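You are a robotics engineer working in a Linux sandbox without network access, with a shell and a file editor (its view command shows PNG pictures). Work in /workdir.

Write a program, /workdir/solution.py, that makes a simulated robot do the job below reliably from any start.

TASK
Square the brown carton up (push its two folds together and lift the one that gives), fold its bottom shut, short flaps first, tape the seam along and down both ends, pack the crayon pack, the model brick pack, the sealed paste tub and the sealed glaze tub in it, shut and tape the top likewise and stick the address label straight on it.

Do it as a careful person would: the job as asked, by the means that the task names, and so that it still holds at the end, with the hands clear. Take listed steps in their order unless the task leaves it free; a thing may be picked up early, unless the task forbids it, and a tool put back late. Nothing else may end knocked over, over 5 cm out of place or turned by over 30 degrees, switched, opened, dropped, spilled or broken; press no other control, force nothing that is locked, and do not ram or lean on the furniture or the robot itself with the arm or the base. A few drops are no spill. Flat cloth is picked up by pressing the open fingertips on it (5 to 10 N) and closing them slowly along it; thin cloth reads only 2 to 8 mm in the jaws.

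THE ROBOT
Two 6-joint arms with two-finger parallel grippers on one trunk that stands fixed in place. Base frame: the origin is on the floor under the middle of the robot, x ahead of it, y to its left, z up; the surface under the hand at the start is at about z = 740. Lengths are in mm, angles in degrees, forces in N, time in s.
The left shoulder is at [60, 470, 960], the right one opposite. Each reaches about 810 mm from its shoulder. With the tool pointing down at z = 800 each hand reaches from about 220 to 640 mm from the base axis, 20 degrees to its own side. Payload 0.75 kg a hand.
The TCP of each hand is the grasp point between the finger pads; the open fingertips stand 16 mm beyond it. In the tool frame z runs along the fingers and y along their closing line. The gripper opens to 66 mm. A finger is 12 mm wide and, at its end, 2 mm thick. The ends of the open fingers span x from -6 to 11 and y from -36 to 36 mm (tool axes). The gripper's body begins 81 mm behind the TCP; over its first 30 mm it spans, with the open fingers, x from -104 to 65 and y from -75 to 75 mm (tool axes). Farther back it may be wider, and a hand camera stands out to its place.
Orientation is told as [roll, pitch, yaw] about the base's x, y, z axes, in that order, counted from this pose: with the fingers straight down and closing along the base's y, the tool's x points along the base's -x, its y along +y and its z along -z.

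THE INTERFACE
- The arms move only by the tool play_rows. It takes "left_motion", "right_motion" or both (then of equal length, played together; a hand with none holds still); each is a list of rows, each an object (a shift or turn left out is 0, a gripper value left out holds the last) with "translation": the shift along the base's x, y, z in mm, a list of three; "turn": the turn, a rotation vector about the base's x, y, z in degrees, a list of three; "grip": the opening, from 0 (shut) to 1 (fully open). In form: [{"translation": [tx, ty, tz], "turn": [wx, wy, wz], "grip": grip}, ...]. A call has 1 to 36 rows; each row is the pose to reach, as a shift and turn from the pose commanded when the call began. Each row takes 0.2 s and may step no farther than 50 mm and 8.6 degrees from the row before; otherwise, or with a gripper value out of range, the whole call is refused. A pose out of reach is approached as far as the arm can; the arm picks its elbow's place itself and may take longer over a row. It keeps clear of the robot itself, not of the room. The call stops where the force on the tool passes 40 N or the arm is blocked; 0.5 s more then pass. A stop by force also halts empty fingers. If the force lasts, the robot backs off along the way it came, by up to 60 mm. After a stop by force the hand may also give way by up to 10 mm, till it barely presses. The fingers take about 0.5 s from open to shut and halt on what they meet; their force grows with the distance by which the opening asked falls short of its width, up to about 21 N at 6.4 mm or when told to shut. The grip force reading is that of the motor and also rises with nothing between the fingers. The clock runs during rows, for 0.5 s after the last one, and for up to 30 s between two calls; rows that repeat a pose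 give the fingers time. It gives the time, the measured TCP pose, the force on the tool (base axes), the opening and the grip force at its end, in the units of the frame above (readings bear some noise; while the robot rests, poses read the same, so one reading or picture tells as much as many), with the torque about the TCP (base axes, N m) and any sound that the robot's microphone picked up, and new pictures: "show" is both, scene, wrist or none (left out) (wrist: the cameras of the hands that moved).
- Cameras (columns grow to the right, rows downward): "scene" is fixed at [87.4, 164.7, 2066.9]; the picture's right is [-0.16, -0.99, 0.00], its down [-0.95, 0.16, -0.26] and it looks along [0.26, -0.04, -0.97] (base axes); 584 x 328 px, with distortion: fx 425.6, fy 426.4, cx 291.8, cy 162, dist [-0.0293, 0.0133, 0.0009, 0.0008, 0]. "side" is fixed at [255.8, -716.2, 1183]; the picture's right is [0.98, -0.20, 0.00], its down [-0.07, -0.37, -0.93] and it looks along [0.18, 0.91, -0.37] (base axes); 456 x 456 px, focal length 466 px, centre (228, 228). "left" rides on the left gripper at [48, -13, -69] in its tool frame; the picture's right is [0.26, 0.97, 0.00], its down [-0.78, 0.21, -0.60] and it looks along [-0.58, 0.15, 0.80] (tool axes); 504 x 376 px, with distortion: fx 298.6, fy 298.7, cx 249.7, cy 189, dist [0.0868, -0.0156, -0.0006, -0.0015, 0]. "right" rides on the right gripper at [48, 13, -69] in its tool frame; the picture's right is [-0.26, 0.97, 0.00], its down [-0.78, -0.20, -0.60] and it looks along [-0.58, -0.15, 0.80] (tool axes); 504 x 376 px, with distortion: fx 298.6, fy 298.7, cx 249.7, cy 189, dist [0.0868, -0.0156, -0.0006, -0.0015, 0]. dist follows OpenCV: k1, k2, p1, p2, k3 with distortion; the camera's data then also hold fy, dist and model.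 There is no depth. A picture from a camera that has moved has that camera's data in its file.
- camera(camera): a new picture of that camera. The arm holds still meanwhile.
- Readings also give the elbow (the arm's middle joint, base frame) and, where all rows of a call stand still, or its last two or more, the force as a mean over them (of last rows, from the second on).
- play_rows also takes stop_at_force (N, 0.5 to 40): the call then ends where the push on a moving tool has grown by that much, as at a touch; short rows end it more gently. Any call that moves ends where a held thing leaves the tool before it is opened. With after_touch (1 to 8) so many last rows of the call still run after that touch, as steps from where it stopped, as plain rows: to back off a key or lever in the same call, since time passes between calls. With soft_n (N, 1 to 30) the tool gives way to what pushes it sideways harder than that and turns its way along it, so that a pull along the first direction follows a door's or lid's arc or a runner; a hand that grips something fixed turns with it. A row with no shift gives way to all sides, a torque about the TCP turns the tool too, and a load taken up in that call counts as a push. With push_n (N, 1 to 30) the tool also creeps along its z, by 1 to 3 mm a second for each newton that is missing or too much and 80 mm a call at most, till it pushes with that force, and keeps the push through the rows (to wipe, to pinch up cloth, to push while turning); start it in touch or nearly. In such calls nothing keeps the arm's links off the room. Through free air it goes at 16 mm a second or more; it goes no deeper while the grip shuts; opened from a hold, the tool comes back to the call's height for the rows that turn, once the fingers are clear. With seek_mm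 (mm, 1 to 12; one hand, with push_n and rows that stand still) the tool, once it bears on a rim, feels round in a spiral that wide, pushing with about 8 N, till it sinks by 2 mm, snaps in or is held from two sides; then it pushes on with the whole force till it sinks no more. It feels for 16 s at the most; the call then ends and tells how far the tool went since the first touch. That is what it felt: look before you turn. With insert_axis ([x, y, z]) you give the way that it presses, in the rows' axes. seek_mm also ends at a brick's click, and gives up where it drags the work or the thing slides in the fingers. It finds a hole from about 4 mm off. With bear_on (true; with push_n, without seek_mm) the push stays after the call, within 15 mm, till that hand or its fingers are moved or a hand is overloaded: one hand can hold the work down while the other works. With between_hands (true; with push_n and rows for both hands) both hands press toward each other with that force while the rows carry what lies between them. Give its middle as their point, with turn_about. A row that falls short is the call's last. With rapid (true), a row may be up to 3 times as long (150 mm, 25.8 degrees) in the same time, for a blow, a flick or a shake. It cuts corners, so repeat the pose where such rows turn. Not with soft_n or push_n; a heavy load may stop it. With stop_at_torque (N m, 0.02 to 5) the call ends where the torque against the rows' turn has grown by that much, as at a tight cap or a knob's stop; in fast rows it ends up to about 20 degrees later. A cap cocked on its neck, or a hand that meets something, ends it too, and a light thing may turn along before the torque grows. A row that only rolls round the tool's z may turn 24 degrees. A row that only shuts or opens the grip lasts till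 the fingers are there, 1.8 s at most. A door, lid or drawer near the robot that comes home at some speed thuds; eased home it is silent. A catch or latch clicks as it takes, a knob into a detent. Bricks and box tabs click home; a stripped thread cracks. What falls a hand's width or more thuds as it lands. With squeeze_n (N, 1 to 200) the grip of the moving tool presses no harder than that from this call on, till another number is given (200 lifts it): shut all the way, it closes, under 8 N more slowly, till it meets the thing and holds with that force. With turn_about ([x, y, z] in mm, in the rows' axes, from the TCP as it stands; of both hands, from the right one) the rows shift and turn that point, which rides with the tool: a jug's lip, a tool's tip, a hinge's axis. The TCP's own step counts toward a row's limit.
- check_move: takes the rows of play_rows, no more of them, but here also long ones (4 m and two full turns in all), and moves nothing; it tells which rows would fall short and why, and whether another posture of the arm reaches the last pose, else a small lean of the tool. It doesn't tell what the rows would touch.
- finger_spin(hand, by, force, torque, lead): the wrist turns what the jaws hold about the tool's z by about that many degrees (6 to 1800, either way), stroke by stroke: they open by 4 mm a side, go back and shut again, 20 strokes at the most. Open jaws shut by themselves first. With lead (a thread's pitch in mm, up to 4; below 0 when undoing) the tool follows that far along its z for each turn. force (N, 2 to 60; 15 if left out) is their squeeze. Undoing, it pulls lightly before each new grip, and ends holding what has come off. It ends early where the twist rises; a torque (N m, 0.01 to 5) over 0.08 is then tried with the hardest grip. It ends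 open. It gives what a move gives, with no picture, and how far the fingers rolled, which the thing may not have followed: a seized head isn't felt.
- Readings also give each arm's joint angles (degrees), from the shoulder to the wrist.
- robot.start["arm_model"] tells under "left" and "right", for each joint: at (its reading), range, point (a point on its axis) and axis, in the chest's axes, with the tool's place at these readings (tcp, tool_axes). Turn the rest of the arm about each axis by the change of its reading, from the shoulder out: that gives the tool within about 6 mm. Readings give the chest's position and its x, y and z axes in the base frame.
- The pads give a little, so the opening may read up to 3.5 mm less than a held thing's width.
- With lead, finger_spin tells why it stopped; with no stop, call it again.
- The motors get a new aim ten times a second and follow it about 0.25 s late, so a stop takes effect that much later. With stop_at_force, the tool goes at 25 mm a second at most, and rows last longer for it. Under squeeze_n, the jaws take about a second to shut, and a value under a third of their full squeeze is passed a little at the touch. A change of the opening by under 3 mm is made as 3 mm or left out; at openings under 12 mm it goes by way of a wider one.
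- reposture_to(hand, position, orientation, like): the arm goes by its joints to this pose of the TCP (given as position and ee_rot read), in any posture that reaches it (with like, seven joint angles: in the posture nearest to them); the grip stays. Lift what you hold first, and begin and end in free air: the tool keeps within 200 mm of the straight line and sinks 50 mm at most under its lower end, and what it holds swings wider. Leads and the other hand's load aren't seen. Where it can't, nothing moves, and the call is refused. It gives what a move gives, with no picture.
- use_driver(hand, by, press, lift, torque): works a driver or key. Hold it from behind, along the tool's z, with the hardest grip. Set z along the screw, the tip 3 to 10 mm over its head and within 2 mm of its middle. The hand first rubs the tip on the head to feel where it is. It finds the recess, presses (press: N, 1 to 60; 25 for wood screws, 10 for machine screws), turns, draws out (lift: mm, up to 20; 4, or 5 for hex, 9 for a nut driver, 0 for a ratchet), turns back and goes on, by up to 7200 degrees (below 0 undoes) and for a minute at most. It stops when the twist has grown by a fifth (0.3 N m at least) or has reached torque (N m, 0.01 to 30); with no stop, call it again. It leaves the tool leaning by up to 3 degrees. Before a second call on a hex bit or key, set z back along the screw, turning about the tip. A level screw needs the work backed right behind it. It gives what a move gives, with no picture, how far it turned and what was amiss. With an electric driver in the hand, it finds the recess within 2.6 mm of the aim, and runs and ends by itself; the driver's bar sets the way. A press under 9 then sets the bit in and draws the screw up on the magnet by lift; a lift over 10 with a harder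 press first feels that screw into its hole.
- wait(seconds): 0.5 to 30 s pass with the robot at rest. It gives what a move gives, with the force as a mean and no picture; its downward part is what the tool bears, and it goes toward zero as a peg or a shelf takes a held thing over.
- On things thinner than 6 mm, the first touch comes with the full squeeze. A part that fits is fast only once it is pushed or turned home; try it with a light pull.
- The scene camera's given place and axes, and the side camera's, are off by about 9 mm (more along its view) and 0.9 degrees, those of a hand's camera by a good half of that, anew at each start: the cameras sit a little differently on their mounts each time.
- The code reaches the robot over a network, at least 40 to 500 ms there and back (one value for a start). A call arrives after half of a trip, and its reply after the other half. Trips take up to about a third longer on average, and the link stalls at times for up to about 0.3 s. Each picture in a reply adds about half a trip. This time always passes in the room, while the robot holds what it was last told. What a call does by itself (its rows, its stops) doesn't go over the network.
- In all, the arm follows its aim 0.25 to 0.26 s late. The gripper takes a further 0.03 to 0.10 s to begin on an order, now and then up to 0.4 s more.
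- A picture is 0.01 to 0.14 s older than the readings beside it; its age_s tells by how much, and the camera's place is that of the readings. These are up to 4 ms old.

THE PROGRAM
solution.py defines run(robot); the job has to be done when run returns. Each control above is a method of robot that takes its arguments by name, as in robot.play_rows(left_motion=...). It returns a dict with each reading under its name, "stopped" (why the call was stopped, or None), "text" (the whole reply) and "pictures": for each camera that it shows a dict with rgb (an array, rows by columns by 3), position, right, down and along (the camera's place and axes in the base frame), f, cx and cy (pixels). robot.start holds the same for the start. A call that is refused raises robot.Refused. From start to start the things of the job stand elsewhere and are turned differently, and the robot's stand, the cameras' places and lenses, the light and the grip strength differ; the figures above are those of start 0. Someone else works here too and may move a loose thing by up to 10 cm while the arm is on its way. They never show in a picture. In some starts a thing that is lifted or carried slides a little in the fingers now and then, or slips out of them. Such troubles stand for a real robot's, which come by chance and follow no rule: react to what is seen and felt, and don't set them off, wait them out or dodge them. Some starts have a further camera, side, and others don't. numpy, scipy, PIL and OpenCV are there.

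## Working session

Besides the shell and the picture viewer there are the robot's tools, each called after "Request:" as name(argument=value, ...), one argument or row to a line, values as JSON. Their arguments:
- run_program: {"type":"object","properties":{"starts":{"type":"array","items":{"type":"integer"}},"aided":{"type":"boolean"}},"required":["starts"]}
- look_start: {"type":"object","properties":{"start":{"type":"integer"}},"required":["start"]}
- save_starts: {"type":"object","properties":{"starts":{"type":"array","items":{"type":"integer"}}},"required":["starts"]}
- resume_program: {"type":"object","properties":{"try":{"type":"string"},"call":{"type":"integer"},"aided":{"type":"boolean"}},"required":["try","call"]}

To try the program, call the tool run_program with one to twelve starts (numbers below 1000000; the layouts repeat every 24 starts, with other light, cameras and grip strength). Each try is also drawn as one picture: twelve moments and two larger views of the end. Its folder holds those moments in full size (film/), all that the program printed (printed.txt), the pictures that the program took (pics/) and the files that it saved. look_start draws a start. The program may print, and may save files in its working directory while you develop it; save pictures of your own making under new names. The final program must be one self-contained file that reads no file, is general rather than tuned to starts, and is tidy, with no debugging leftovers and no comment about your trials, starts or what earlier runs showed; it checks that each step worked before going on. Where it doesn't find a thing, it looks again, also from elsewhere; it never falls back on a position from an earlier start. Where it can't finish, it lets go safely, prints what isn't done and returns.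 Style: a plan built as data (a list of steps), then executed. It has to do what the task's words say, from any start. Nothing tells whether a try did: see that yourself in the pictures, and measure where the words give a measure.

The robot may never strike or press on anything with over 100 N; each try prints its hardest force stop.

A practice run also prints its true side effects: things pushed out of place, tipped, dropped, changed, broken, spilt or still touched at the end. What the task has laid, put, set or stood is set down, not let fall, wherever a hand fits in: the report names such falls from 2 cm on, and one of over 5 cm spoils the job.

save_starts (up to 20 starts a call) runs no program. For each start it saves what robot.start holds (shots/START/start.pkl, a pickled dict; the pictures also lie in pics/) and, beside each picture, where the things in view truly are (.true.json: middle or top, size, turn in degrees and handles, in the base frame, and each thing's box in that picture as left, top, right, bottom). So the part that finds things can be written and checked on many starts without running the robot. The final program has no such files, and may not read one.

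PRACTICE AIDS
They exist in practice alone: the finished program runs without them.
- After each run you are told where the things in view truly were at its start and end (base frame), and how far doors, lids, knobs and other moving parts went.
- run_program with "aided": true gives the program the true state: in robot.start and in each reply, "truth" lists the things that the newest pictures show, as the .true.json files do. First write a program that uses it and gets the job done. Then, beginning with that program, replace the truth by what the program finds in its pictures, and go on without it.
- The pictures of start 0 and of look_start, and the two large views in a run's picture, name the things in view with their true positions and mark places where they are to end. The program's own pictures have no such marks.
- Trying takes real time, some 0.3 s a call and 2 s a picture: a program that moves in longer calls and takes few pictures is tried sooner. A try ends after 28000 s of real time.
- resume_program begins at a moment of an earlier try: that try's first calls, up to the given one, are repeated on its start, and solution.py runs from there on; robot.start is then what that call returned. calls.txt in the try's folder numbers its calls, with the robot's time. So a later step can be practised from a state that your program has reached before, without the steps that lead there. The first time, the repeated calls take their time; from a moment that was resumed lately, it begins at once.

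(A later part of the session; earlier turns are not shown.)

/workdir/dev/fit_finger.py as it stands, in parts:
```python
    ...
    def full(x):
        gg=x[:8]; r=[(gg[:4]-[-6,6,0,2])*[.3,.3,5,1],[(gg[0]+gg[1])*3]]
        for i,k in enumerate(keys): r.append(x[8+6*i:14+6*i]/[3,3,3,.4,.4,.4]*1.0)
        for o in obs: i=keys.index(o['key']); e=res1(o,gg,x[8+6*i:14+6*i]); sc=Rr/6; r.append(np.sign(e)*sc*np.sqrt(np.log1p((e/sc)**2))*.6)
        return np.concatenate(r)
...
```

View /workdir/m.png

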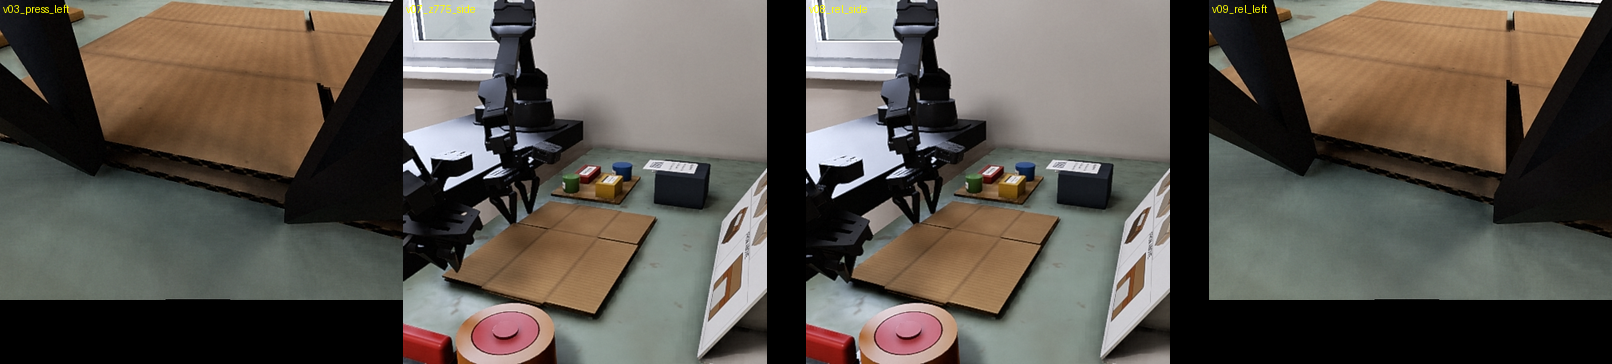

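```bash
cd /workdir; ls dev runs; cat dev/arm.py
```

```text
dev:
__pycache__
an_err.py
an_err2.py
an_fric.py
arm.py
cal2223.pkl
dbg.py
exp_cal.py
fit_finger.py
fit_flat.py
lib0.py
mkcal.py
mont.py
vis0.py

runs:
003_start22
004_start22
005_start22
006_start22
007_start22
007_start23
008_start22
009_start22
010_start22
011_start22
012_start22
import numpy as np, cv2
from scipy.optimize import least_squares
from scipy.spatial.transform import Rotation

A = np.array
X, Y, Z = np.eye(3)
DOWN = np.diag([-1.0, 1.0, -1.0])
TABLE = 740.0


def unit(v):
    v = np.asarray(v, float)
    return v / np.linalg.norm(v)


def rx(a):
    c, s = np.cos(np.radians(a)), np.sin(np.radians(a))
    return A([[1.0, 0, 0], [0, c, -s], [0, s, c]])


def ry(a):
    c, s = np.cos(np.radians(a)), np.sin(np.radians(a))
    return A([[c, 0, s], [0, 1.0, 0], [-s, 0, c]])


def rz(a):
    c, s = np.cos(np.radians(a)), np.sin(np.radians(a))
    return A([[c, -s, 0], [s, c, 0], [0, 0, 1.0]])


def turn(w):
    return cv2.Rodrigues(np.radians(np.asarray(w, float)))[0]


def turn_of(R):
    return np.degrees(Rotation.from_matrix(R).as_rotvec())


def wrap(a, period=360.0):
    return (a + period / 2) % period - period / 2


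class Pose:
    """A place (mm) and three axes (the columns of R)."""

    def __init__(self, p=(0, 0, 0), R=None):
        self.p = np.asarray(p, float)
        self.R = np.eye(3) if R is None else R

    def __matmul__(self, other):
        return Pose(self.p + self.R @ other.p, self.R @ other.R)

    def __call__(self, points):
        return self.p + np.asarray(points, float) @ self.R.T

    def __add__(self, shift):
        return Pose(self.p + np.asarray(shift, float), self.R)

    def inv(self):
        return Pose(-self.R.T @ self.p, self.R.T)

    def toward(self, other, share):
        return Pose(self.p + (other.p - self.p) * share, turn(turn_of(other.R @ self.R.T) * share) @ self.R)

    def apart(self, other):
        return np.linalg.norm(other.p - self.p), np.linalg.norm(turn_of(other.R @ self.R.T))


def axes(z, y):
    """Tool axes with the fingers along z and the closing line as near to y as may be."""
    z = unit(z)
    y = unit(np.asarray(y, float) - z * (z @ y))
    return np.column_stack([np.cross(y, z), y, z])


class Unreachable(Exception):
    pass


LIMITS = A([[-175, 175], [-104, 70], [8, 178], [-175, 175], [-105, 126], [-175, 175]], float)
UPPER, FORE, HAND = np.hypot(60, 300), 300.0, 199.7
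SAG = A([0, .16, .15, .7, .5, 1.5])
FRICTION = A([.1, .72, .4, .17, .15, .17])


class Arm:
    def __init__(self, name):
        self.name = name
        self.side = 1.0 if name == 'right' else -1.0
        self.shoulder = A([60, -470 * self.side, 960.0])
        self.error = np.zeros(11)
        self.mount_error = np.zeros(6)
        self.q = self.goal = self.aim = None
        self.drift = np.zeros(6)
        self.trim = np.zeros(6)
        self.gap = 66.0
        self.load = None

    def chain(self, q):
        g = self.side
        upper = rz(g * q[0]) @ ry(q[1])
        fore = upper @ ry(q[2])
        elbow = self.shoulder + upper @ A([60, 0, 300.0])
        wrist = elbow + fore[:, 2] * FORE
        rolled = fore @ rz(g * q[3])
        R = rolled @ ry(q[4]) @ rz(g * q[5])
        joints = [g * Z, upper[:, 1], upper[:, 1], g * fore[:, 2], rolled[:, 1], g * R[:, 2]]
        return Pose(wrist + R[:, 2] * HAND, R), elbow, wrist, joints

    def solve(self, pose, near):
        w = pose.p - pose.R[:, 2] * HAND - self.shoulder
        d = np.linalg.norm(w)
        if not 60 < d < UPPER + FORE - .01:
            raise Unreachable(self.name)
        swing = np.degrees(np.arctan2(w[1], w[0]))
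        lean = np.degrees(np.arctan2(np.hypot(w[0], w[1]), w[2]))
        lift = lean - np.degrees(np.arccos((UPPER ** 2 + d * d - FORE ** 2) / (2 * UPPER * d)) + np.arctan2(60, 300))
        fore = lean + np.degrees(np.arccos((FORE ** 2 + d * d - UPPER ** 2) / (2 * FORE * d)))
        M = (rz(swing) @ ry(fore)).T @ pose.R
        bend = np.degrees(np.arccos(np.clip(M[2, 2], -1, 1)))
        roll, spin = np.degrees(np.arctan2([M[1, 2], M[2, 1]], [M[0, 2], -M[2, 0]])) * self.side
        both = [A([swing * self.side, lift, fore - lift, wrap(roll + k), s * bend, wrap(spin + k)])
                for s, k in ((1, 0), (-1, 180))]
        return min(both, key=lambda q: np.abs(q - near)[3:].sum())

    def base(self, error):
        R = turn([error[9], error[10], 0])
        return Pose(self.shoulder - R @ self.shoulder + error[6:9], R)

    def fk(self, q, error=None):
        error = self.error if error is None else error
        return self.base(error) @ self.chain(q + error[:6])[0]

    def ik(self, pose, near=None):
        near = A([0, 0, 0, 0, 60.0, 0]) if near is None else near
        return self.solve(self.base(self.error).inv() @ pose, near + self.error[:6]) - self.error[:6]

    def sag(self, q):
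        tool, elbow, wrist, joints = self.chain(q)
        masses = [(.8, self.shoulder * .35 + elbow * .65, 1), (.75, elbow * .45 + wrist * .55, 2), (.7, tool([-15, 0, -130]), 5)]
        if self.load:
            masses.append((self.load[0], tool(self.load[1]), 5))
        pivots = [self.shoulder, self.shoulder, elbow, wrist, wrist, wrist]
        torque = [sum(m * .00981 * ((c - pivots[j])[0] * joints[j][1] - (c - pivots[j])[1] * joints[j][0]) for m, c, last in masses if last >= j) for j in range(6)]
        return SAG * torque

    def motor_aim(self, q, before):
        self.drift = np.clip(self.drift + (q - before) / .06, -1, 1)
        return self.chain(q - self.sag(q) + FRICTION * self.drift + self.trim)[0]

    @property
    def pose(self):
        return self.fk(self.q)

    @property
    def target(self):
        return self.fk(self.goal)


def room(q):
    return np.minimum(q - LIMITS[:, 0], LIMITS[:, 1] - q).min()


class Rig:
    def __init__(self, robot):
        self.robot = robot
        self.L, self.R = Arm('left'), Arm('right')
        self.arms = (self.L, self.R)
        self.stopped = None
        self.read(robot.start)
        for arm in self.arms:
            arm.goal = arm.q
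            arm.aim = arm.chain(arm.q - arm.sag(arm.q))[0]

    def read(self, reply):
        self.reply = reply
        for arm in self.arms:
            q = np.delete(A(reply[arm.name + '_joint angles'], float), 2)
            R = Rotation.from_euler('xyz', reply[arm.name + '_ee_rot'], degrees=True).as_matrix() @ DOWN
            try:
                fine = arm.solve(Pose(reply[arm.name + '_position'], R), q)
            except Unreachable:
                fine = q
            arm.q = fine if np.abs(fine - q).max() < .4 else q
            arm.gap = reply[arm.name + '_finger_gap']

    def sync(self, arm, q):
        arm.drift = np.zeros(6)
        arm.trim = np.zeros(6)
        arm.aim = arm.motor_aim(q, arm.q)
        angles = Rotation.from_matrix(arm.aim.R @ DOWN).as_euler('xyz', degrees=True)
        self.read(self.robot.reposture_to(hand=arm.name, position=arm.aim.p.tolist(), orientation=angles.tolist(), like=np.insert(q, 2, 0).tolist()))
        arm.goal = q

    def play(self, tracks, grips=None, hold=0, **options):
        """tracks: for each arm its joint angles, row by row."""
        count = max(len(t) for t in tracks.values()) + hold
        rows = {}
        for arm, track in tracks.items():
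            track = list(track) + [track[-1]] * (count - len(track))
            rows[arm] = [(q, arm.motor_aim(q, before)) for q, before in zip(track, [arm.goal] + track)]
        done = 0
        while done < count:
            end = min(count, done + 36)
            for arm in rows:
                end = next((i for i in range(done + 1, end) if arm.aim.apart(rows[arm][i][1])[1] > 165), end)
            call = {}
            for arm in rows:
                grip = {'grip': float(np.clip(grips[arm] / 66, 0, 1))} if grips and arm in grips else {}
                call[arm.name + '_motion'] = [dict(translation=(aim.p - arm.aim.p).tolist(), turn=turn_of(aim.R @ arm.aim.R.T).tolist(), **grip) for _, aim in rows[arm][done:end]]
            self.read(self.robot.play_rows(**call, **options))
            self.stopped = self.reply['stopped']
            if self.stopped:
                print('STOP', self.stopped)
                for arm in rows:
                    arm.goal, arm.drift = arm.q, np.zeros(6)
                    arm.aim = arm.motor_aim(arm.q, arm.q)
                return False
            for arm in rows:
                arm.goal, arm.aim = rows[arm][end - 1]
            done = end
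        return True

    def tracks(self, paths, speed, spin):
        paths = {arm: list(p) if isinstance(p, (list, tuple)) else [p] for arm, p in paths.items()}
        legs = max(len(p) for p in paths.values())
        paths = {arm: [arm.target] + p + [p[-1]] * (legs - len(p)) for arm, p in paths.items()}
        tracks = {arm: [arm.goal] for arm in paths}
        for i in range(legs):
            n = max(max(d / speed, a / spin) for d, a in (p[i].apart(p[i + 1]) for p in paths.values()))
            n = max(1, int(np.ceil(n * 5)))
            for arm, p in paths.items():
                for k in range(1, n + 1):
                    q = arm.ik(p[i].toward(p[i + 1], k / n), tracks[arm][-1])
                    if room(q) < 0 or np.abs(q - tracks[arm][-1]).max() > 40:
                        raise Unreachable(f'{arm.name} {q.round()}')
                    tracks[arm].append(q)
        return {arm: t[1:] for arm, t in tracks.items()}

    def move(self, paths, speed=100, spin=25, **options):
        return self.play(self.tracks(paths, speed, spin), **options)

    def swing(self, goals, **options):
        """Straight in joint space."""
        n = 1
        for arm, q in goals.items():
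            poses = [arm.fk(arm.goal + (q - arm.goal) * u) for u in np.linspace(0, 1, 11)]
            n = max(n, max(max(d / 30, a / 6) for d, a in (a.apart(b) for a, b in zip(poses, poses[1:]))) * 10)
        n = int(np.ceil(n))
        return self.play({arm: [arm.goal + (q - arm.goal) * k / n for k in range(1, n + 1)] for arm, q in goals.items()}, **options)

    def settle(self, *arms, tries=3, within=1.0):
        for _ in range(tries):
            off = [arm for arm in arms if any(A(arm.pose.apart(arm.target)) > [within, .4])]
            if not off:
                break
            for arm in off:
                arm.trim = arm.trim + np.clip(arm.goal - arm.q, -3, 3)
            self.play({arm: [arm.goal] for arm in off}, hold=1)

    def grip(self, gaps, hold=3, **options):
        return self.play({arm: [arm.goal] for arm in gaps}, grips=gaps, hold=hold, **options)
```

```bash
cd /workdir; cat dev/dbg.py; cat solution.py; cat dev/vis0.py; cat dev/mont.py
```

```text
import sys,pickle; sys.path.insert(0,'/workdir/dev')
from arm import *
np.set_printoptions(suppress=True,linewidth=200,precision=1)
LOG=open('log.txt','w')
def say(*a): print(*a,file=LOG,flush=True)
class Dev(Rig):
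    def __init__(s,robot,start=22):
        s.tr={}; super().__init__(robot); c=pickle.load(open('/workdir/dev/cal2223.pkl','rb')); s.n=0
        for a in s.arms: a.error,a.mount=c[start,a.name]
    def read(s,r):
        super().read(r); s.now={t['name']:t for t in r.get('truth') or []}; s.tr.update(s.now)
    def cam(s,c,tag=None):
        r=s.robot.camera(camera=c); s.now={t['name']:t for t in r.get('truth') or []}; s.tr.update(s.now); pic=r['pictures'][c]
        if tag is not None:
            s.n+=1; im=pic['rgb'][:,:,::-1]
            cv2.imwrite('v%02d_%s_%s.png'%(s.n,tag,c),im[::-1,::-1] if c in('left','right') else im)
            if c in('left','right'): a=s.L if c=='left' else s.R; T=a.pose@a.mount; pickle.dump(dict(rgb=pic['rgb'],p=T.p,R=T.R,L=s.L.pose,Rt=s.R.pose,now=s.now),open('v%02d_%s_%s.pkl'%(s.n,tag,c),'wb'))
        return pic
    def rep(s,*arms):
        for a in arms or s.arms: say('   ',a.name[0],a.pose.p,'err',a.pose.p-a.target.p,'dq',a.q-a.goal,'F',s.reply[a.name+'_contact_force'],'gap',a.gap)
    def ct(s,tag='',*cams):
        now={}
        for c in cams: s.cam(c,tag); now.update(s.now)
        if not cams: now=s.now
        o=[]
        for n,t in sorted(now.items()):
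            if 'brown carton' in n:
                n=n[13:]
                if 'now' in t: o.append(''.join(w[0] for w in n.replace('back','kack').split())+'=%d'%t['now'])
                else: o.append('%s%s y%s t%s'%(n[:2],[int(v) for v in t.get('centre',t.get('top'))],t.get('yaw'),t.get('tilt','')))
            if 'gun' in n: o.append('gun%s y%s t%s'%(t['centre'],t['yaw'],t['tilt']))
        say(tag,'t=%.0f'%s.reply['time'],' '.join(o))
    def go(s,paths,**k):
        s.swing({a:a.ik(p) for a,p in paths.items()},**k)
def tilt(az,t,roll=0): return rz(az)@ry(-t)@DOWN@rz(roll)
import sys; sys.path.insert(0,'/workdir/dev')
from dbg import *
def tipat(p,Rm,x,y=0): return Pose(A(p,float)-Rm@A([x,y,16]),Rm)
def run(robot):
    b=Dev(robot); L,R=b.arms
    RL=tilt(0,12); RR=tilt(90,25)
    b.sync(R,R.ik(tipat([300,-280,900],RR,-2))); b.sync(L,L.ik(tipat([262,0,900],RL,-2)))
    b.move({L:tipat([262,0,770],RL,-2),R:tipat([292,-277,770],RR,-2)},grips={R:20})
    b.move({L:tipat([262,0,746],RL,-2),R:tipat([292,-277,743],RR,-2)},speed=25); b.settle(L,R); b.rep()
    b.move({L:tipat([274,0,746],RL,-2)},speed=15); b.ct('in','side')
    b.move({L:tipat([274,0,736],RL,-2)},speed=15); b.rep(); b.ct('press','side','left')
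    b.move({R:tipat([292,-257,743],RR,-2)},speed=15); b.rep();b.ct('in','side')
    for z in(752,762,775):
        b.move({R:tipat([292,-256,z],RR,-2)},speed=15); b.rep();b.ct('z%d'%z,'side'); say(b.tr['brown carton left wall']['now'])
    b.move({R:R.target+[0,-30,0]},speed=25); b.ct('rel','side','left')
    b.move({L:L.target+[-15,0,40]},speed=25);b.read(robot.wait(seconds=5)); b.ct('wait','side');say(b.tr['brown carton left wall']['now'])
    b.robot.camera(camera='left')
from lib0 import *
from scipy.optimize import least_squares
KH=(298.6,298.7,249.7,189.0); DH=(0.0868,-0.0156,-0.0006,-0.0015,0)
def mount0(h):
    s=1 if h=='left' else -1
    al=unit([-0.5765,0.152*s,0.8028]); rt=A([0.2556*s,0.9668,0]); rt=unit(rt-al*(rt@al))
    return A([48.1,-12.8*s,-69.7]),np.column_stack([rt,np.cross(al,rt),al])
def pr(K,D,Xc):
    z=np.maximum(Xc[...,2],1e-3); x=Xc[...,0]/z; y=Xc[...,1]/z; r2=np.minimum(x*x+y*y,2.5); k=1+r2*(D[0]+r2*(D[1]+r2*D[4]))
    return np.stack([K[0]*(x*k+2*D[2]*x*y+D[3]*(r2+2*x*x))+K[2],K[1]*(y*k+D[2]*(r2+2*y*y)+2*D[3]*x*y)+K[3]],-1)
def profile(img,uv,n,R,w=2):
    t=np.arange(-R,R+.01,.5); tg=np.stack([-n[:,1],n[:,0]],1); acc=0
    for o in range(-w,w+1):
        P=(uv+tg*o)[:,None,:]+n[:,None,:]*t[None,:,None]
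        acc=acc+cv2.remap(img,P[...,0].astype(np.float32),P[...,1].astype(np.float32),cv2.INTER_LINEAR,borderMode=cv2.BORDER_REPLICATE)
    return t,acc/(2*w+1)
def peak(t,g,sig=None):
    s=g*(np.exp(-.5*(t/sig)**2) if sig else 1)
    loc=np.zeros(g.shape,bool); loc[:,1:-1]=(g[:,1:-1]>=g[:,:-2])&(g[:,1:-1]>=g[:,2:])
    i=np.clip(np.where(loc,s,-1e9).argmax(1),1,len(t)-2); r=np.arange(len(g)); a,b,c=g[r,i-1],g[r,i],g[r,i+1]
    d=np.clip(.5*(a-c)/np.minimum(a-2*b+c,-1e-9),-1,1)
    return t[i]+d*.5,np.where(loc[r,i],b,0)
def step(prof,k=2):
    g=np.zeros_like(prof); g[:,k:-k]=prof[:,2*k:]-prof[:,:-2*k]; return g
import sys,glob
from PIL import Image, ImageDraw
def mont(files,cols=3,scale=1.0,out='/workdir/m.png',crop=None):
    ims=[Image.open(f).convert('RGB') for f in files]
    if crop: ims=[i.crop(crop) for i in ims]
    ims=[i.resize((int(i.width*scale),int(i.height*scale)),Image.LANCZOS) for i in ims]
    w=max(i.width for i in ims);h=max(i.height for i in ims);rows=(len(ims)+cols-1)//cols
    W=Image.new('RGB',(w*min(cols,len(ims)),h*rows))
    for k,(im,f) in enumerate(zip(ims,files)):
        ImageDraw.Draw(im).text((3,3),f.split('/')[-1][:-4],fill=(255,255,0)); W.paste(im,((k%cols)*w,(k//cols)*h))
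    W.save(out)
if __name__=='__main__':
    a=sys.argv[1:]; mont(a[2:],int(a[0]),float(a[1]))
```

View /workdir/start0/pics/000_side.png

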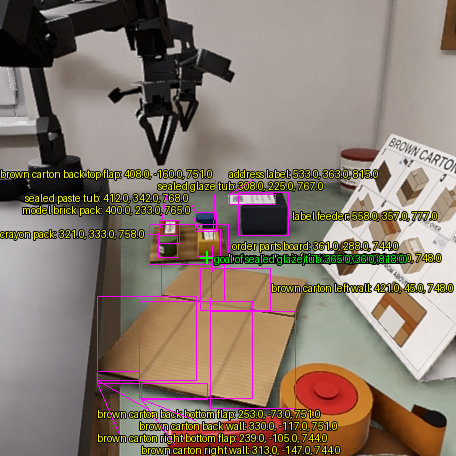

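```bash
cd /workdir; cat runs/012_start22/log.txt; ls runs/012_start22 runs/012_start22/pics shots/22 shots/22/pics; python3 - <<'E'
import json,glob
for f in glob.glob('/workdir/shots/22/pics/*scene.true.json'):
    d=json.load(open(f))
    for t in (d if isinstance(d,list) else d.get('things',d)): print(t)
E
```

```text
    l [256.8   0.8 760.4] err [ 0.1  0.8 -0.8] dq [-0.1 -0.2  0.5  0.1 -0.6  0.1] F [0.5, -1.2, 2.0] gap 66.0
    r [ 292.5 -285.6  757.5] err [0.5 0.  0.8] dq [-0.3 -0.1  0.2  1.3  0.3 -1. ] F [-10.7, -9.4, 25.4] gap 21.9
in t=13 kbf=0 kw=178 fbf=0 in[351, -10, 818] y-90.0 t lbf=0 ltf=0 lw=2 rbf=0 rtf=0 rw=2 gun[421.0, -395.0, 769.0] y0.0 t0
    l [268.8  -2.2 757.9] err [ 0.  -2.2  6.7] dq [ 0.1 -0.6 -0.3 -0.   0.6  0.3] F [-6.0, 11.4, 13.2] gap 66.0
    r [ 292.5 -285.6  757.5] err [ 0.5 -0.   0.8] dq [-0.2 -0.1  0.2  1.1  0.2 -0.7] F [-8.9, -9.8, 23.3] gap 21.6
press t=14 [397, -11, 742] y-90.0 t0 kbf=0 kw=178 fbf=0 in[352, -11, 819] y-90.0 t lbf=0 ltf=0 lw=2 rbf=0 rtf=0 rw=2 gun[421.0, -395.0, 769.0] y0.0 t0
    l [269.1  -2.8 758.3] err [ 0.4 -2.8  7.1] dq [ 0.1 -0.7 -0.3 -0.1  0.4  0.3] F [-0.2, -2.2, 3.9] gap 66.0
    r [ 292.4 -285.6  757.6] err [0. 0. 0.] dq [0. 0. 0. 0. 0. 0.] F [-1.8, -1.5, 4.4] gap 21.6
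in t=16 [397, -12, 742] y-90.0 t0 kbf=0 kw=178 fbf=0 in[353, -11, 819] y-90.0 t lbf=0 lw=2 rbf=0 rtf=0 rw=2 gun[421.0, -395.0, 769.0] y0.0 t0
    l [270.   -1.5 758.3] err [ 1.3 -1.5  7. ] dq [ 0.  -0.7 -0.2 -0.1  0.5  0.3] F [1.3, -1.5, 2.4] gap 66.0
    r [ 296.1 -273.5  763. ] err [ 4.1 -9.  -2.6] dq [-1.7  0.3  0.4  0.9 -0.5 -1.4] F [0.9, -7.9, -6.8] gap 20.7
z752 t=18 [399, -9, 742] y-90.0 t0 kbf=0 kw=177 fbf=0 in[354, -9, 819] y-90.0 t lbf=0 lw=2 rbf=0 rtf=0 rw=2 gun[421.0, -395.0, 769.0] y0.0 t0
2.5
    l [270.2  -2.2 758.5] err [ 1.5 -2.2  7.3] dq [ 0.  -0.7 -0.2 -0.2  0.3  0.4] F [0.2, -1.6, 0.1] gap 66.0
    r [ 293.7 -264.5  775.3] err [ 1.7  0.  -0.4] dq [-0.   0.1 -0.1  0.4 -0.3 -0.4] F [4.8, 2.6, -7.6] gap 20.7
z762 t=20 [401, -3, 742] y-92.0 t0 kbf=0 kw=178 fbf=0 in[357, -2, 819] y-92.0 t lbf=0 lw=2 rbf=0 rtf=0 rw=2 gun[421.0, -395.0, 769.0] y0.0 t0
2.0
    l [270.2  -2.2 758.4] err [ 1.5 -2.2  7.2] dq [ 0.  -0.7 -0.2 -0.2  0.3  0.4] F [0.9, -1.7, -0.2] gap 66.0
    r [ 292.4 -263.8  787.9] err [ 0.4  0.8 -0.7] dq [ 0.2  0.2 -0.1  0.  -0.2 -0.2] F [0.0, 0.6, -6.6] gap 20.7
z775 t=21 [401, -3, 742] y-92.0 t0 kbf=0 kw=178 fbf=0 in[357, -2, 819] y-92.0 t lbf=0 lw=2 rbf=0 rtf=0 rw=2 gun[421.0, -395.0, 769.0] y0.0 t0
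2.0
rel t=24 [401, -3, 742] y-92.0 t0 kbf=0 kw=178 fbf=0 in[357, -2, 819] y-92.0 t lbf=0 lw=2 rbf=0 rtf=0 rw=2 gun[421.0, -395.0, 769.0] y0.0 t0
wait t=32 [401, -3, 742] y-92.0 t0 kbf=0 kw=178 fbf=0 in[357, -2, 819] y-92.0 t lbf=0 lw=2 rbf=0 rtf=0 rw=2 gun[421.0, -395.0, 769.0] y0.0 t0
2.0
runs/012_start22:
calls.txt
film
film.png
log.txt
pics
printed.txt
solution.py
v01_in_side.png
v02_press_side.png
v03_press_left.pkl
v03_press_left.png
v04_in_side.png
v05_z752_side.png
v06_z762_side.png
v07_z775_side.png
v08_rel_side.png
v09_rel_left.pkl
v09_rel_left.png
v10_wait_side.png

runs/012_start22/pics:
000_left.json
000_left.png
000_right.json
000_right.png
000_scene.json
000_scene.png
000_side.json
000_side.png
011_side.json
011_side.png
013_side.json
013_side.png
014_left.json
014_left.png
016_side.json
016_side.png
019_side.json
019_side.png
021_side.json
021_side.png
023_side.json
023_side.png
026_side.json
026_side.png
027_left.json
027_left.png
031_side.json
031_side.png
032_left.json
032_left.png

shots/22:
pics
start.pkl

shots/22/pics:
000_left.json
000_left.png
000_left.true.json
000_right.json
000_right.png
000_right.true.json
000_scene.json
000_scene.png
000_scene.true.json
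000_side.json
000_side.png
000_side.true.json
{'name': 'crayon pack', 'centre': [305.0, 290.0, 758.0], 'size': [100.0, 46.0, 20.0], 'yaw': -90.0, 'tilt': 0, 'foot_top_z': [748.0, 768.0], 'box': [187, 146, 227, 175]}
{'name': 'brown carton inside', 'top': [350.0, -10.0, 818.0], 'size': [208.0, 138.0], 'yaw': -90.0}
{'name': 'model brick pack', 'centre': [395.0, 200.0, 765.0], 'size': [72.0, 46.0, 34.0], 'yaw': -90.0, 'tilt': 0, 'foot_top_z': [748.0, 782.0], 'box': [233, 129, 265, 155]}
{'name': 'sealed paste tub', 'centre': [395.0, 310.0, 768.0], 'size': [52.0, 52.0, 40.0], 'yaw': -90.0, 'tilt': 0, 'foot_top_z': [748.0, 788.0], 'box': [202, 117, 223, 138]}
{'name': 'sealed glaze tub', 'centre': [305.0, 182.0, 767.0], 'size': [42.0, 42.0, 38.0], 'yaw': -90.0, 'tilt': 0, 'foot_top_z': [748.0, 786.0], 'box': [234, 165, 251, 182]}
{'name': 'address label', 'centre': [529.0, 245.0, 815.0], 'size': [76.0, 114.0, 0.0], 'yaw': -90.0, 'tilt': 0, 'foot_top_z': [814.0, 816.0], 'box': [230, 64, 271, 111]}
{'name': 'label feeder', 'centre': [555.0, 245.0, 777.0], 'size': [120.0, 118.0, 75.0], 'yaw': -90.0, 'tilt': 0, 'foot_top_z': [740.0, 815.0], 'box': [227, 53, 283, 111]}
{'name': 'brown carton left bottom flap', 'centre': [310.0, 25.0, 748.0], 'handles': [[280.0, 1.0, 749.0]], 'moves': 'turns', 'axis': [0.0, -1.0, 0.03], 'pivot': [348.0, 25.0, 748.0], 'now': 0.0, 'shut_open': [90.0, 0.0], 'box': [268, 172, 325, 216]}
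{'name': 'brown carton front bottom flap', 'centre': [306.0, -10.0, 742.0], 'handles': [[276.0, 26.0, 742.0]], 'moves': 'turns', 'axis': [0.0, 1.0, 0.0], 'pivot': [344.0, -10.0, 742.0], 'now': 0.0, 'shut_open': [90.0, 0.0], 'box': [268, 198, 337, 226]}
{'name': 'brown carton left wall', 'centre': [395.0, 25.0, 748.0], 'moves': 'turns', 'axis': [-1.0, 0.0, 0.0], 'pivot': [395.0, -50.0, 749.0], 'now': 2.0, 'shut_open': [90.0, 0.0], 'box': [277, 140, 330, 189]}
{'name': 'order parts board', 'centre': [350.0, 250.0, 744.0], 'size': [200.0, 170.0, 8.0], 'yaw': -90.0, 'tilt': 0, 'foot_top_z': [740.0, 748.0], 'box': [184, 112, 272, 193]}
{'name': 'brown carton back wall', 'centre': [395.0, -160.0, 751.0], 'moves': 'turns', 'axis': [-1.0, 0.0, 0.0], 'pivot': [395.0, -270.0, 749.0], 'now': 178.0, 'shut_open': [90.0, 0.0], 'box': [331, 174, 416, 215]}
{'name': 'brown carton back bottom flap', 'centre': [306.0, -160.0, 751.0], 'handles': [[276.0, -195.0, 751.0]], 'moves': 'turns', 'axis': [0.0, -1.0, 0.0], 'pivot': [344.0, -160.0, 751.0], 'now': 0.0, 'shut_open': [90.0, 0.0], 'box': [319, 193, 388, 245]}
{'name': 'brown carton left top flap', 'centre': [480.0, 25.0, 748.0], 'handles': [[510.0, 25.0, 748.0]], 'moves': 'turns', 'axis': [0.0, 1.0, -0.03], 'pivot': [442.0, 25.0, 748.0], 'now': 0.0, 'shut_open': [90.0, 0.0], 'box': [290, 116, 344, 146]}
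{'name': 'brown carton front top flap', 'centre': [484.0, -10.0, 742.0], 'handles': [[514.0, -10.0, 742.0]], 'moves': 'turns', 'axis': [0.0, -1.0, 0.0], 'pivot': [446.0, -10.0, 742.0], 'now': 0.0, 'shut_open': [90.0, 0.0], 'box': [300, 116, 344, 132]}
{'name': 'brown carton right bottom flap', 'centre': [310.0, -195.0, 744.0], 'handles': [[280.0, -171.0, 744.0]], 'moves': 'turns', 'axis': [0.0, 1.0, -0.03], 'pivot': [348.0, -195.0, 744.0], 'now': -0.0, 'shut_open': [90.0, 0.0]}
```

```bash
cd /workdir; ls runs/003_start22 runs/004_start22 runs/003_start22/pics runs/004_start22/pics | head -80; cat runs/012_start22/calls.txt | head -40
```

```text
runs/003_start22:
pics

runs/003_start22/pics:
000_left.json
000_left.png
000_right.json
000_right.png
000_scene.json
000_scene.png
000_side.json
000_side.png

runs/004_start22:
calls.txt
film
film.png
pics
printed.txt
solution.py

runs/004_start22/pics:
000_left.json
000_left.png
000_right.json
000_right.png
000_scene.json
000_scene.png
000_side.json
000_side.png
001_left.json
001_left.png
001_right.json
001_right.png
001_scene.json
001_scene.png
002_left.json
002_left.png
002_right.json
002_right.png
003_right.json
003_right.png
004_right.json
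004_right.png
006_right.json
006_right.png
008_scene.json
008_scene.png
1 2.6 s reposture_to
2 4.4 s reposture_to
3 6.4 s play_rows
4 8.2 s play_rows
5 9.2 s play_rows
6 10.2 s play_rows
7 11.2 s play_rows
8 12.6 s play_rows
9 12.7 s camera
10 14.2 s play_rows
11 14.3 s camera
12 14.4 s camera
13 15.8 s play_rows
14 15.9 s camera
15 18.1 s play_rows
16 18.2 s camera
17 19.7 s play_rows
18 19.8 s camera
19 21.4 s play_rows
20 21.5 s camera
21 23.5 s play_rows
22 23.6 s camera
23 23.7 s camera
24 26.2 s play_rows
25 31.8 s wait
26 31.9 s camera
27 32.0 s camera
```

View /workdir/runs/012_start22/film.png

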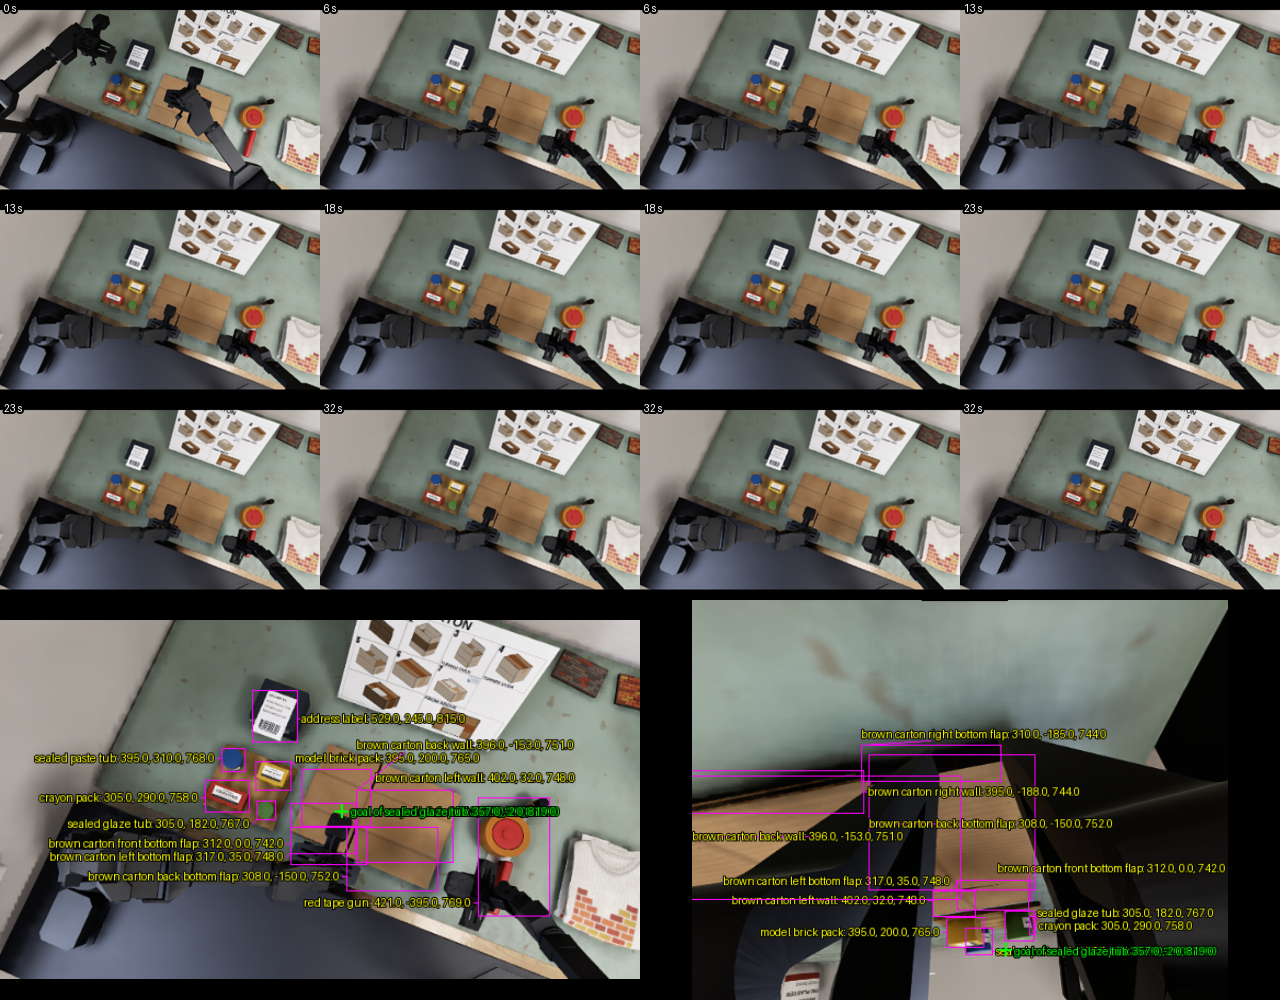

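```bash
cd /workdir; cat > dev/lay.py <<'E'
import json,glob,numpy as np,cv2
def truth(s):
    T={}
    for f in sorted(glob.glob(f'/workdir/shots/{s}/pics/*.true.json')):
        d=json.load(open(f))
        for t in (d if isinstance(d,list) else d.get('things',d)): T[t['name']]=t
    return T
def rect(c,size,yaw):
    a=np.radians(yaw);u=np.array([np.cos(a),np.sin(a)]);v=np.array([-u[1],u[0]])
    return np.array([np.array(c[:2])+u*size[0]/2*i+v*size[1]/2*j for i,j in((1,1),(1,-1),(-1,-1),(-1,1))])
if __name__=='__main__':
    W=np.full((6*230,4*340,3),255,np.uint8); names=set()
    for s in range(24):
        T=truth(s); im=np.full((230,340,3),255,np.uint8); k=.28
        P=lambda p:np.int32(np.c_[170-np.atleast_2d(p)[:,1]*k,230-(np.atleast_2d(p)[:,0]-50)*k])
        for n,t in T.items():
            names.add(n)
            if n=='brown carton inside':
                a=np.radians(t['yaw']);u=np.array([np.cos(a),np.sin(a)]);v=np.array([-u[1],u[0]])
                c=np.array(t['top'][:2])+u*75+v*45
                cv2.polylines(im,[P(rect(c,(370,253),t['yaw']))],True,(0,100,180),1)
            elif 'size' in t and 'centre' in t and 'brown' not in n:
                cv2.polylines(im,[P(rect(t['centre'],t['size'],t['yaw']))],True,(0,0,255) if 'gun' in n else (0,0,0),1)
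        for y in(470,-470): cv2.circle(im,tuple(P([60,y])[0]),4,(255,0,0),-1)
        cv2.putText(im,str(s),(3,15),0,.5,(0,0,0)); cv2.rectangle(im,(0,0),(339,229),(200,200,200))
        W[s//4*230:s//4*230+230,s%4*340:s%4*340+340]=im
        g=T.get('red tape gun'); i=T.get('brown carton inside'); lf=[t for n,t in T.items() if 'leaf' in n or 'guide' in n or 'card' in n or 'sheet' in n]
        print(s,i and (i['top'][:2],i['yaw']),g and (g['centre'][:2],g['yaw']),[(t['centre'][:2],t['yaw']) for t in lf])
    print(names); cv2.imwrite('/workdir/m.png',W)
E
python3 dev/lay.py
```

```text
0 ([365.0, 36.0], -119.0) None []
1 ([385.0, -38.0], -85.0) None []
2 ([450.0, -59.0], -80.0) None []
3 ([456.0, -36.0], -86.0) None []
4 ([444.0, -47.0], -95.0) None []
5 ([303.0, -65.0], -76.0) None []
6 ([431.0, -16.0], -105.0) None []
7 ([405.0, 11.0], -92.0) None []
8 ([392.0, -46.0], -65.0) None []
9 ([460.0, -20.0], -86.0) None []
10 ([454.0, -26.0], -82.0) None []
11 ([303.0, -26.0], -92.0) None []
12 ([403.0, -41.0], -75.0) None []
13 ([304.0, -44.0], -65.0) None []
14 ([380.0, -49.0], -83.0) None []
15 ([429.0, -28.0], -91.0) None []
16 ([347.0, 23.0], -68.0) None []
17 ([350.0, -10.0], -90.0) None []
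18 ([400.0, -16.0], -100.0) None []
19 ([431.0, -51.0], -89.0) None []
20 ([441.0, -27.0], -112.0) None []
21 ([423.0, -35.0], -103.0) None []
22 ([350.0, -10.0], -90.0) None []
23 ([350.0, -10.0], -90.0) None []
{'label feeder', 'brown carton front bottom flap', 'sealed glaze tub', 'address label', 'brown carton', 'order parts board', 'brown carton left wall', 'model brick pack', 'brown carton back bottom flap', 'crayon pack', 'brown carton right bottom flap', 'brown carton left bottom flap', 'brown carton right wall', 'brown carton back wall', 'sealed paste tub', 'brown carton back top flap', 'brown carton inside', 'brown carton left top flap', 'brown carton front top flap'}
```

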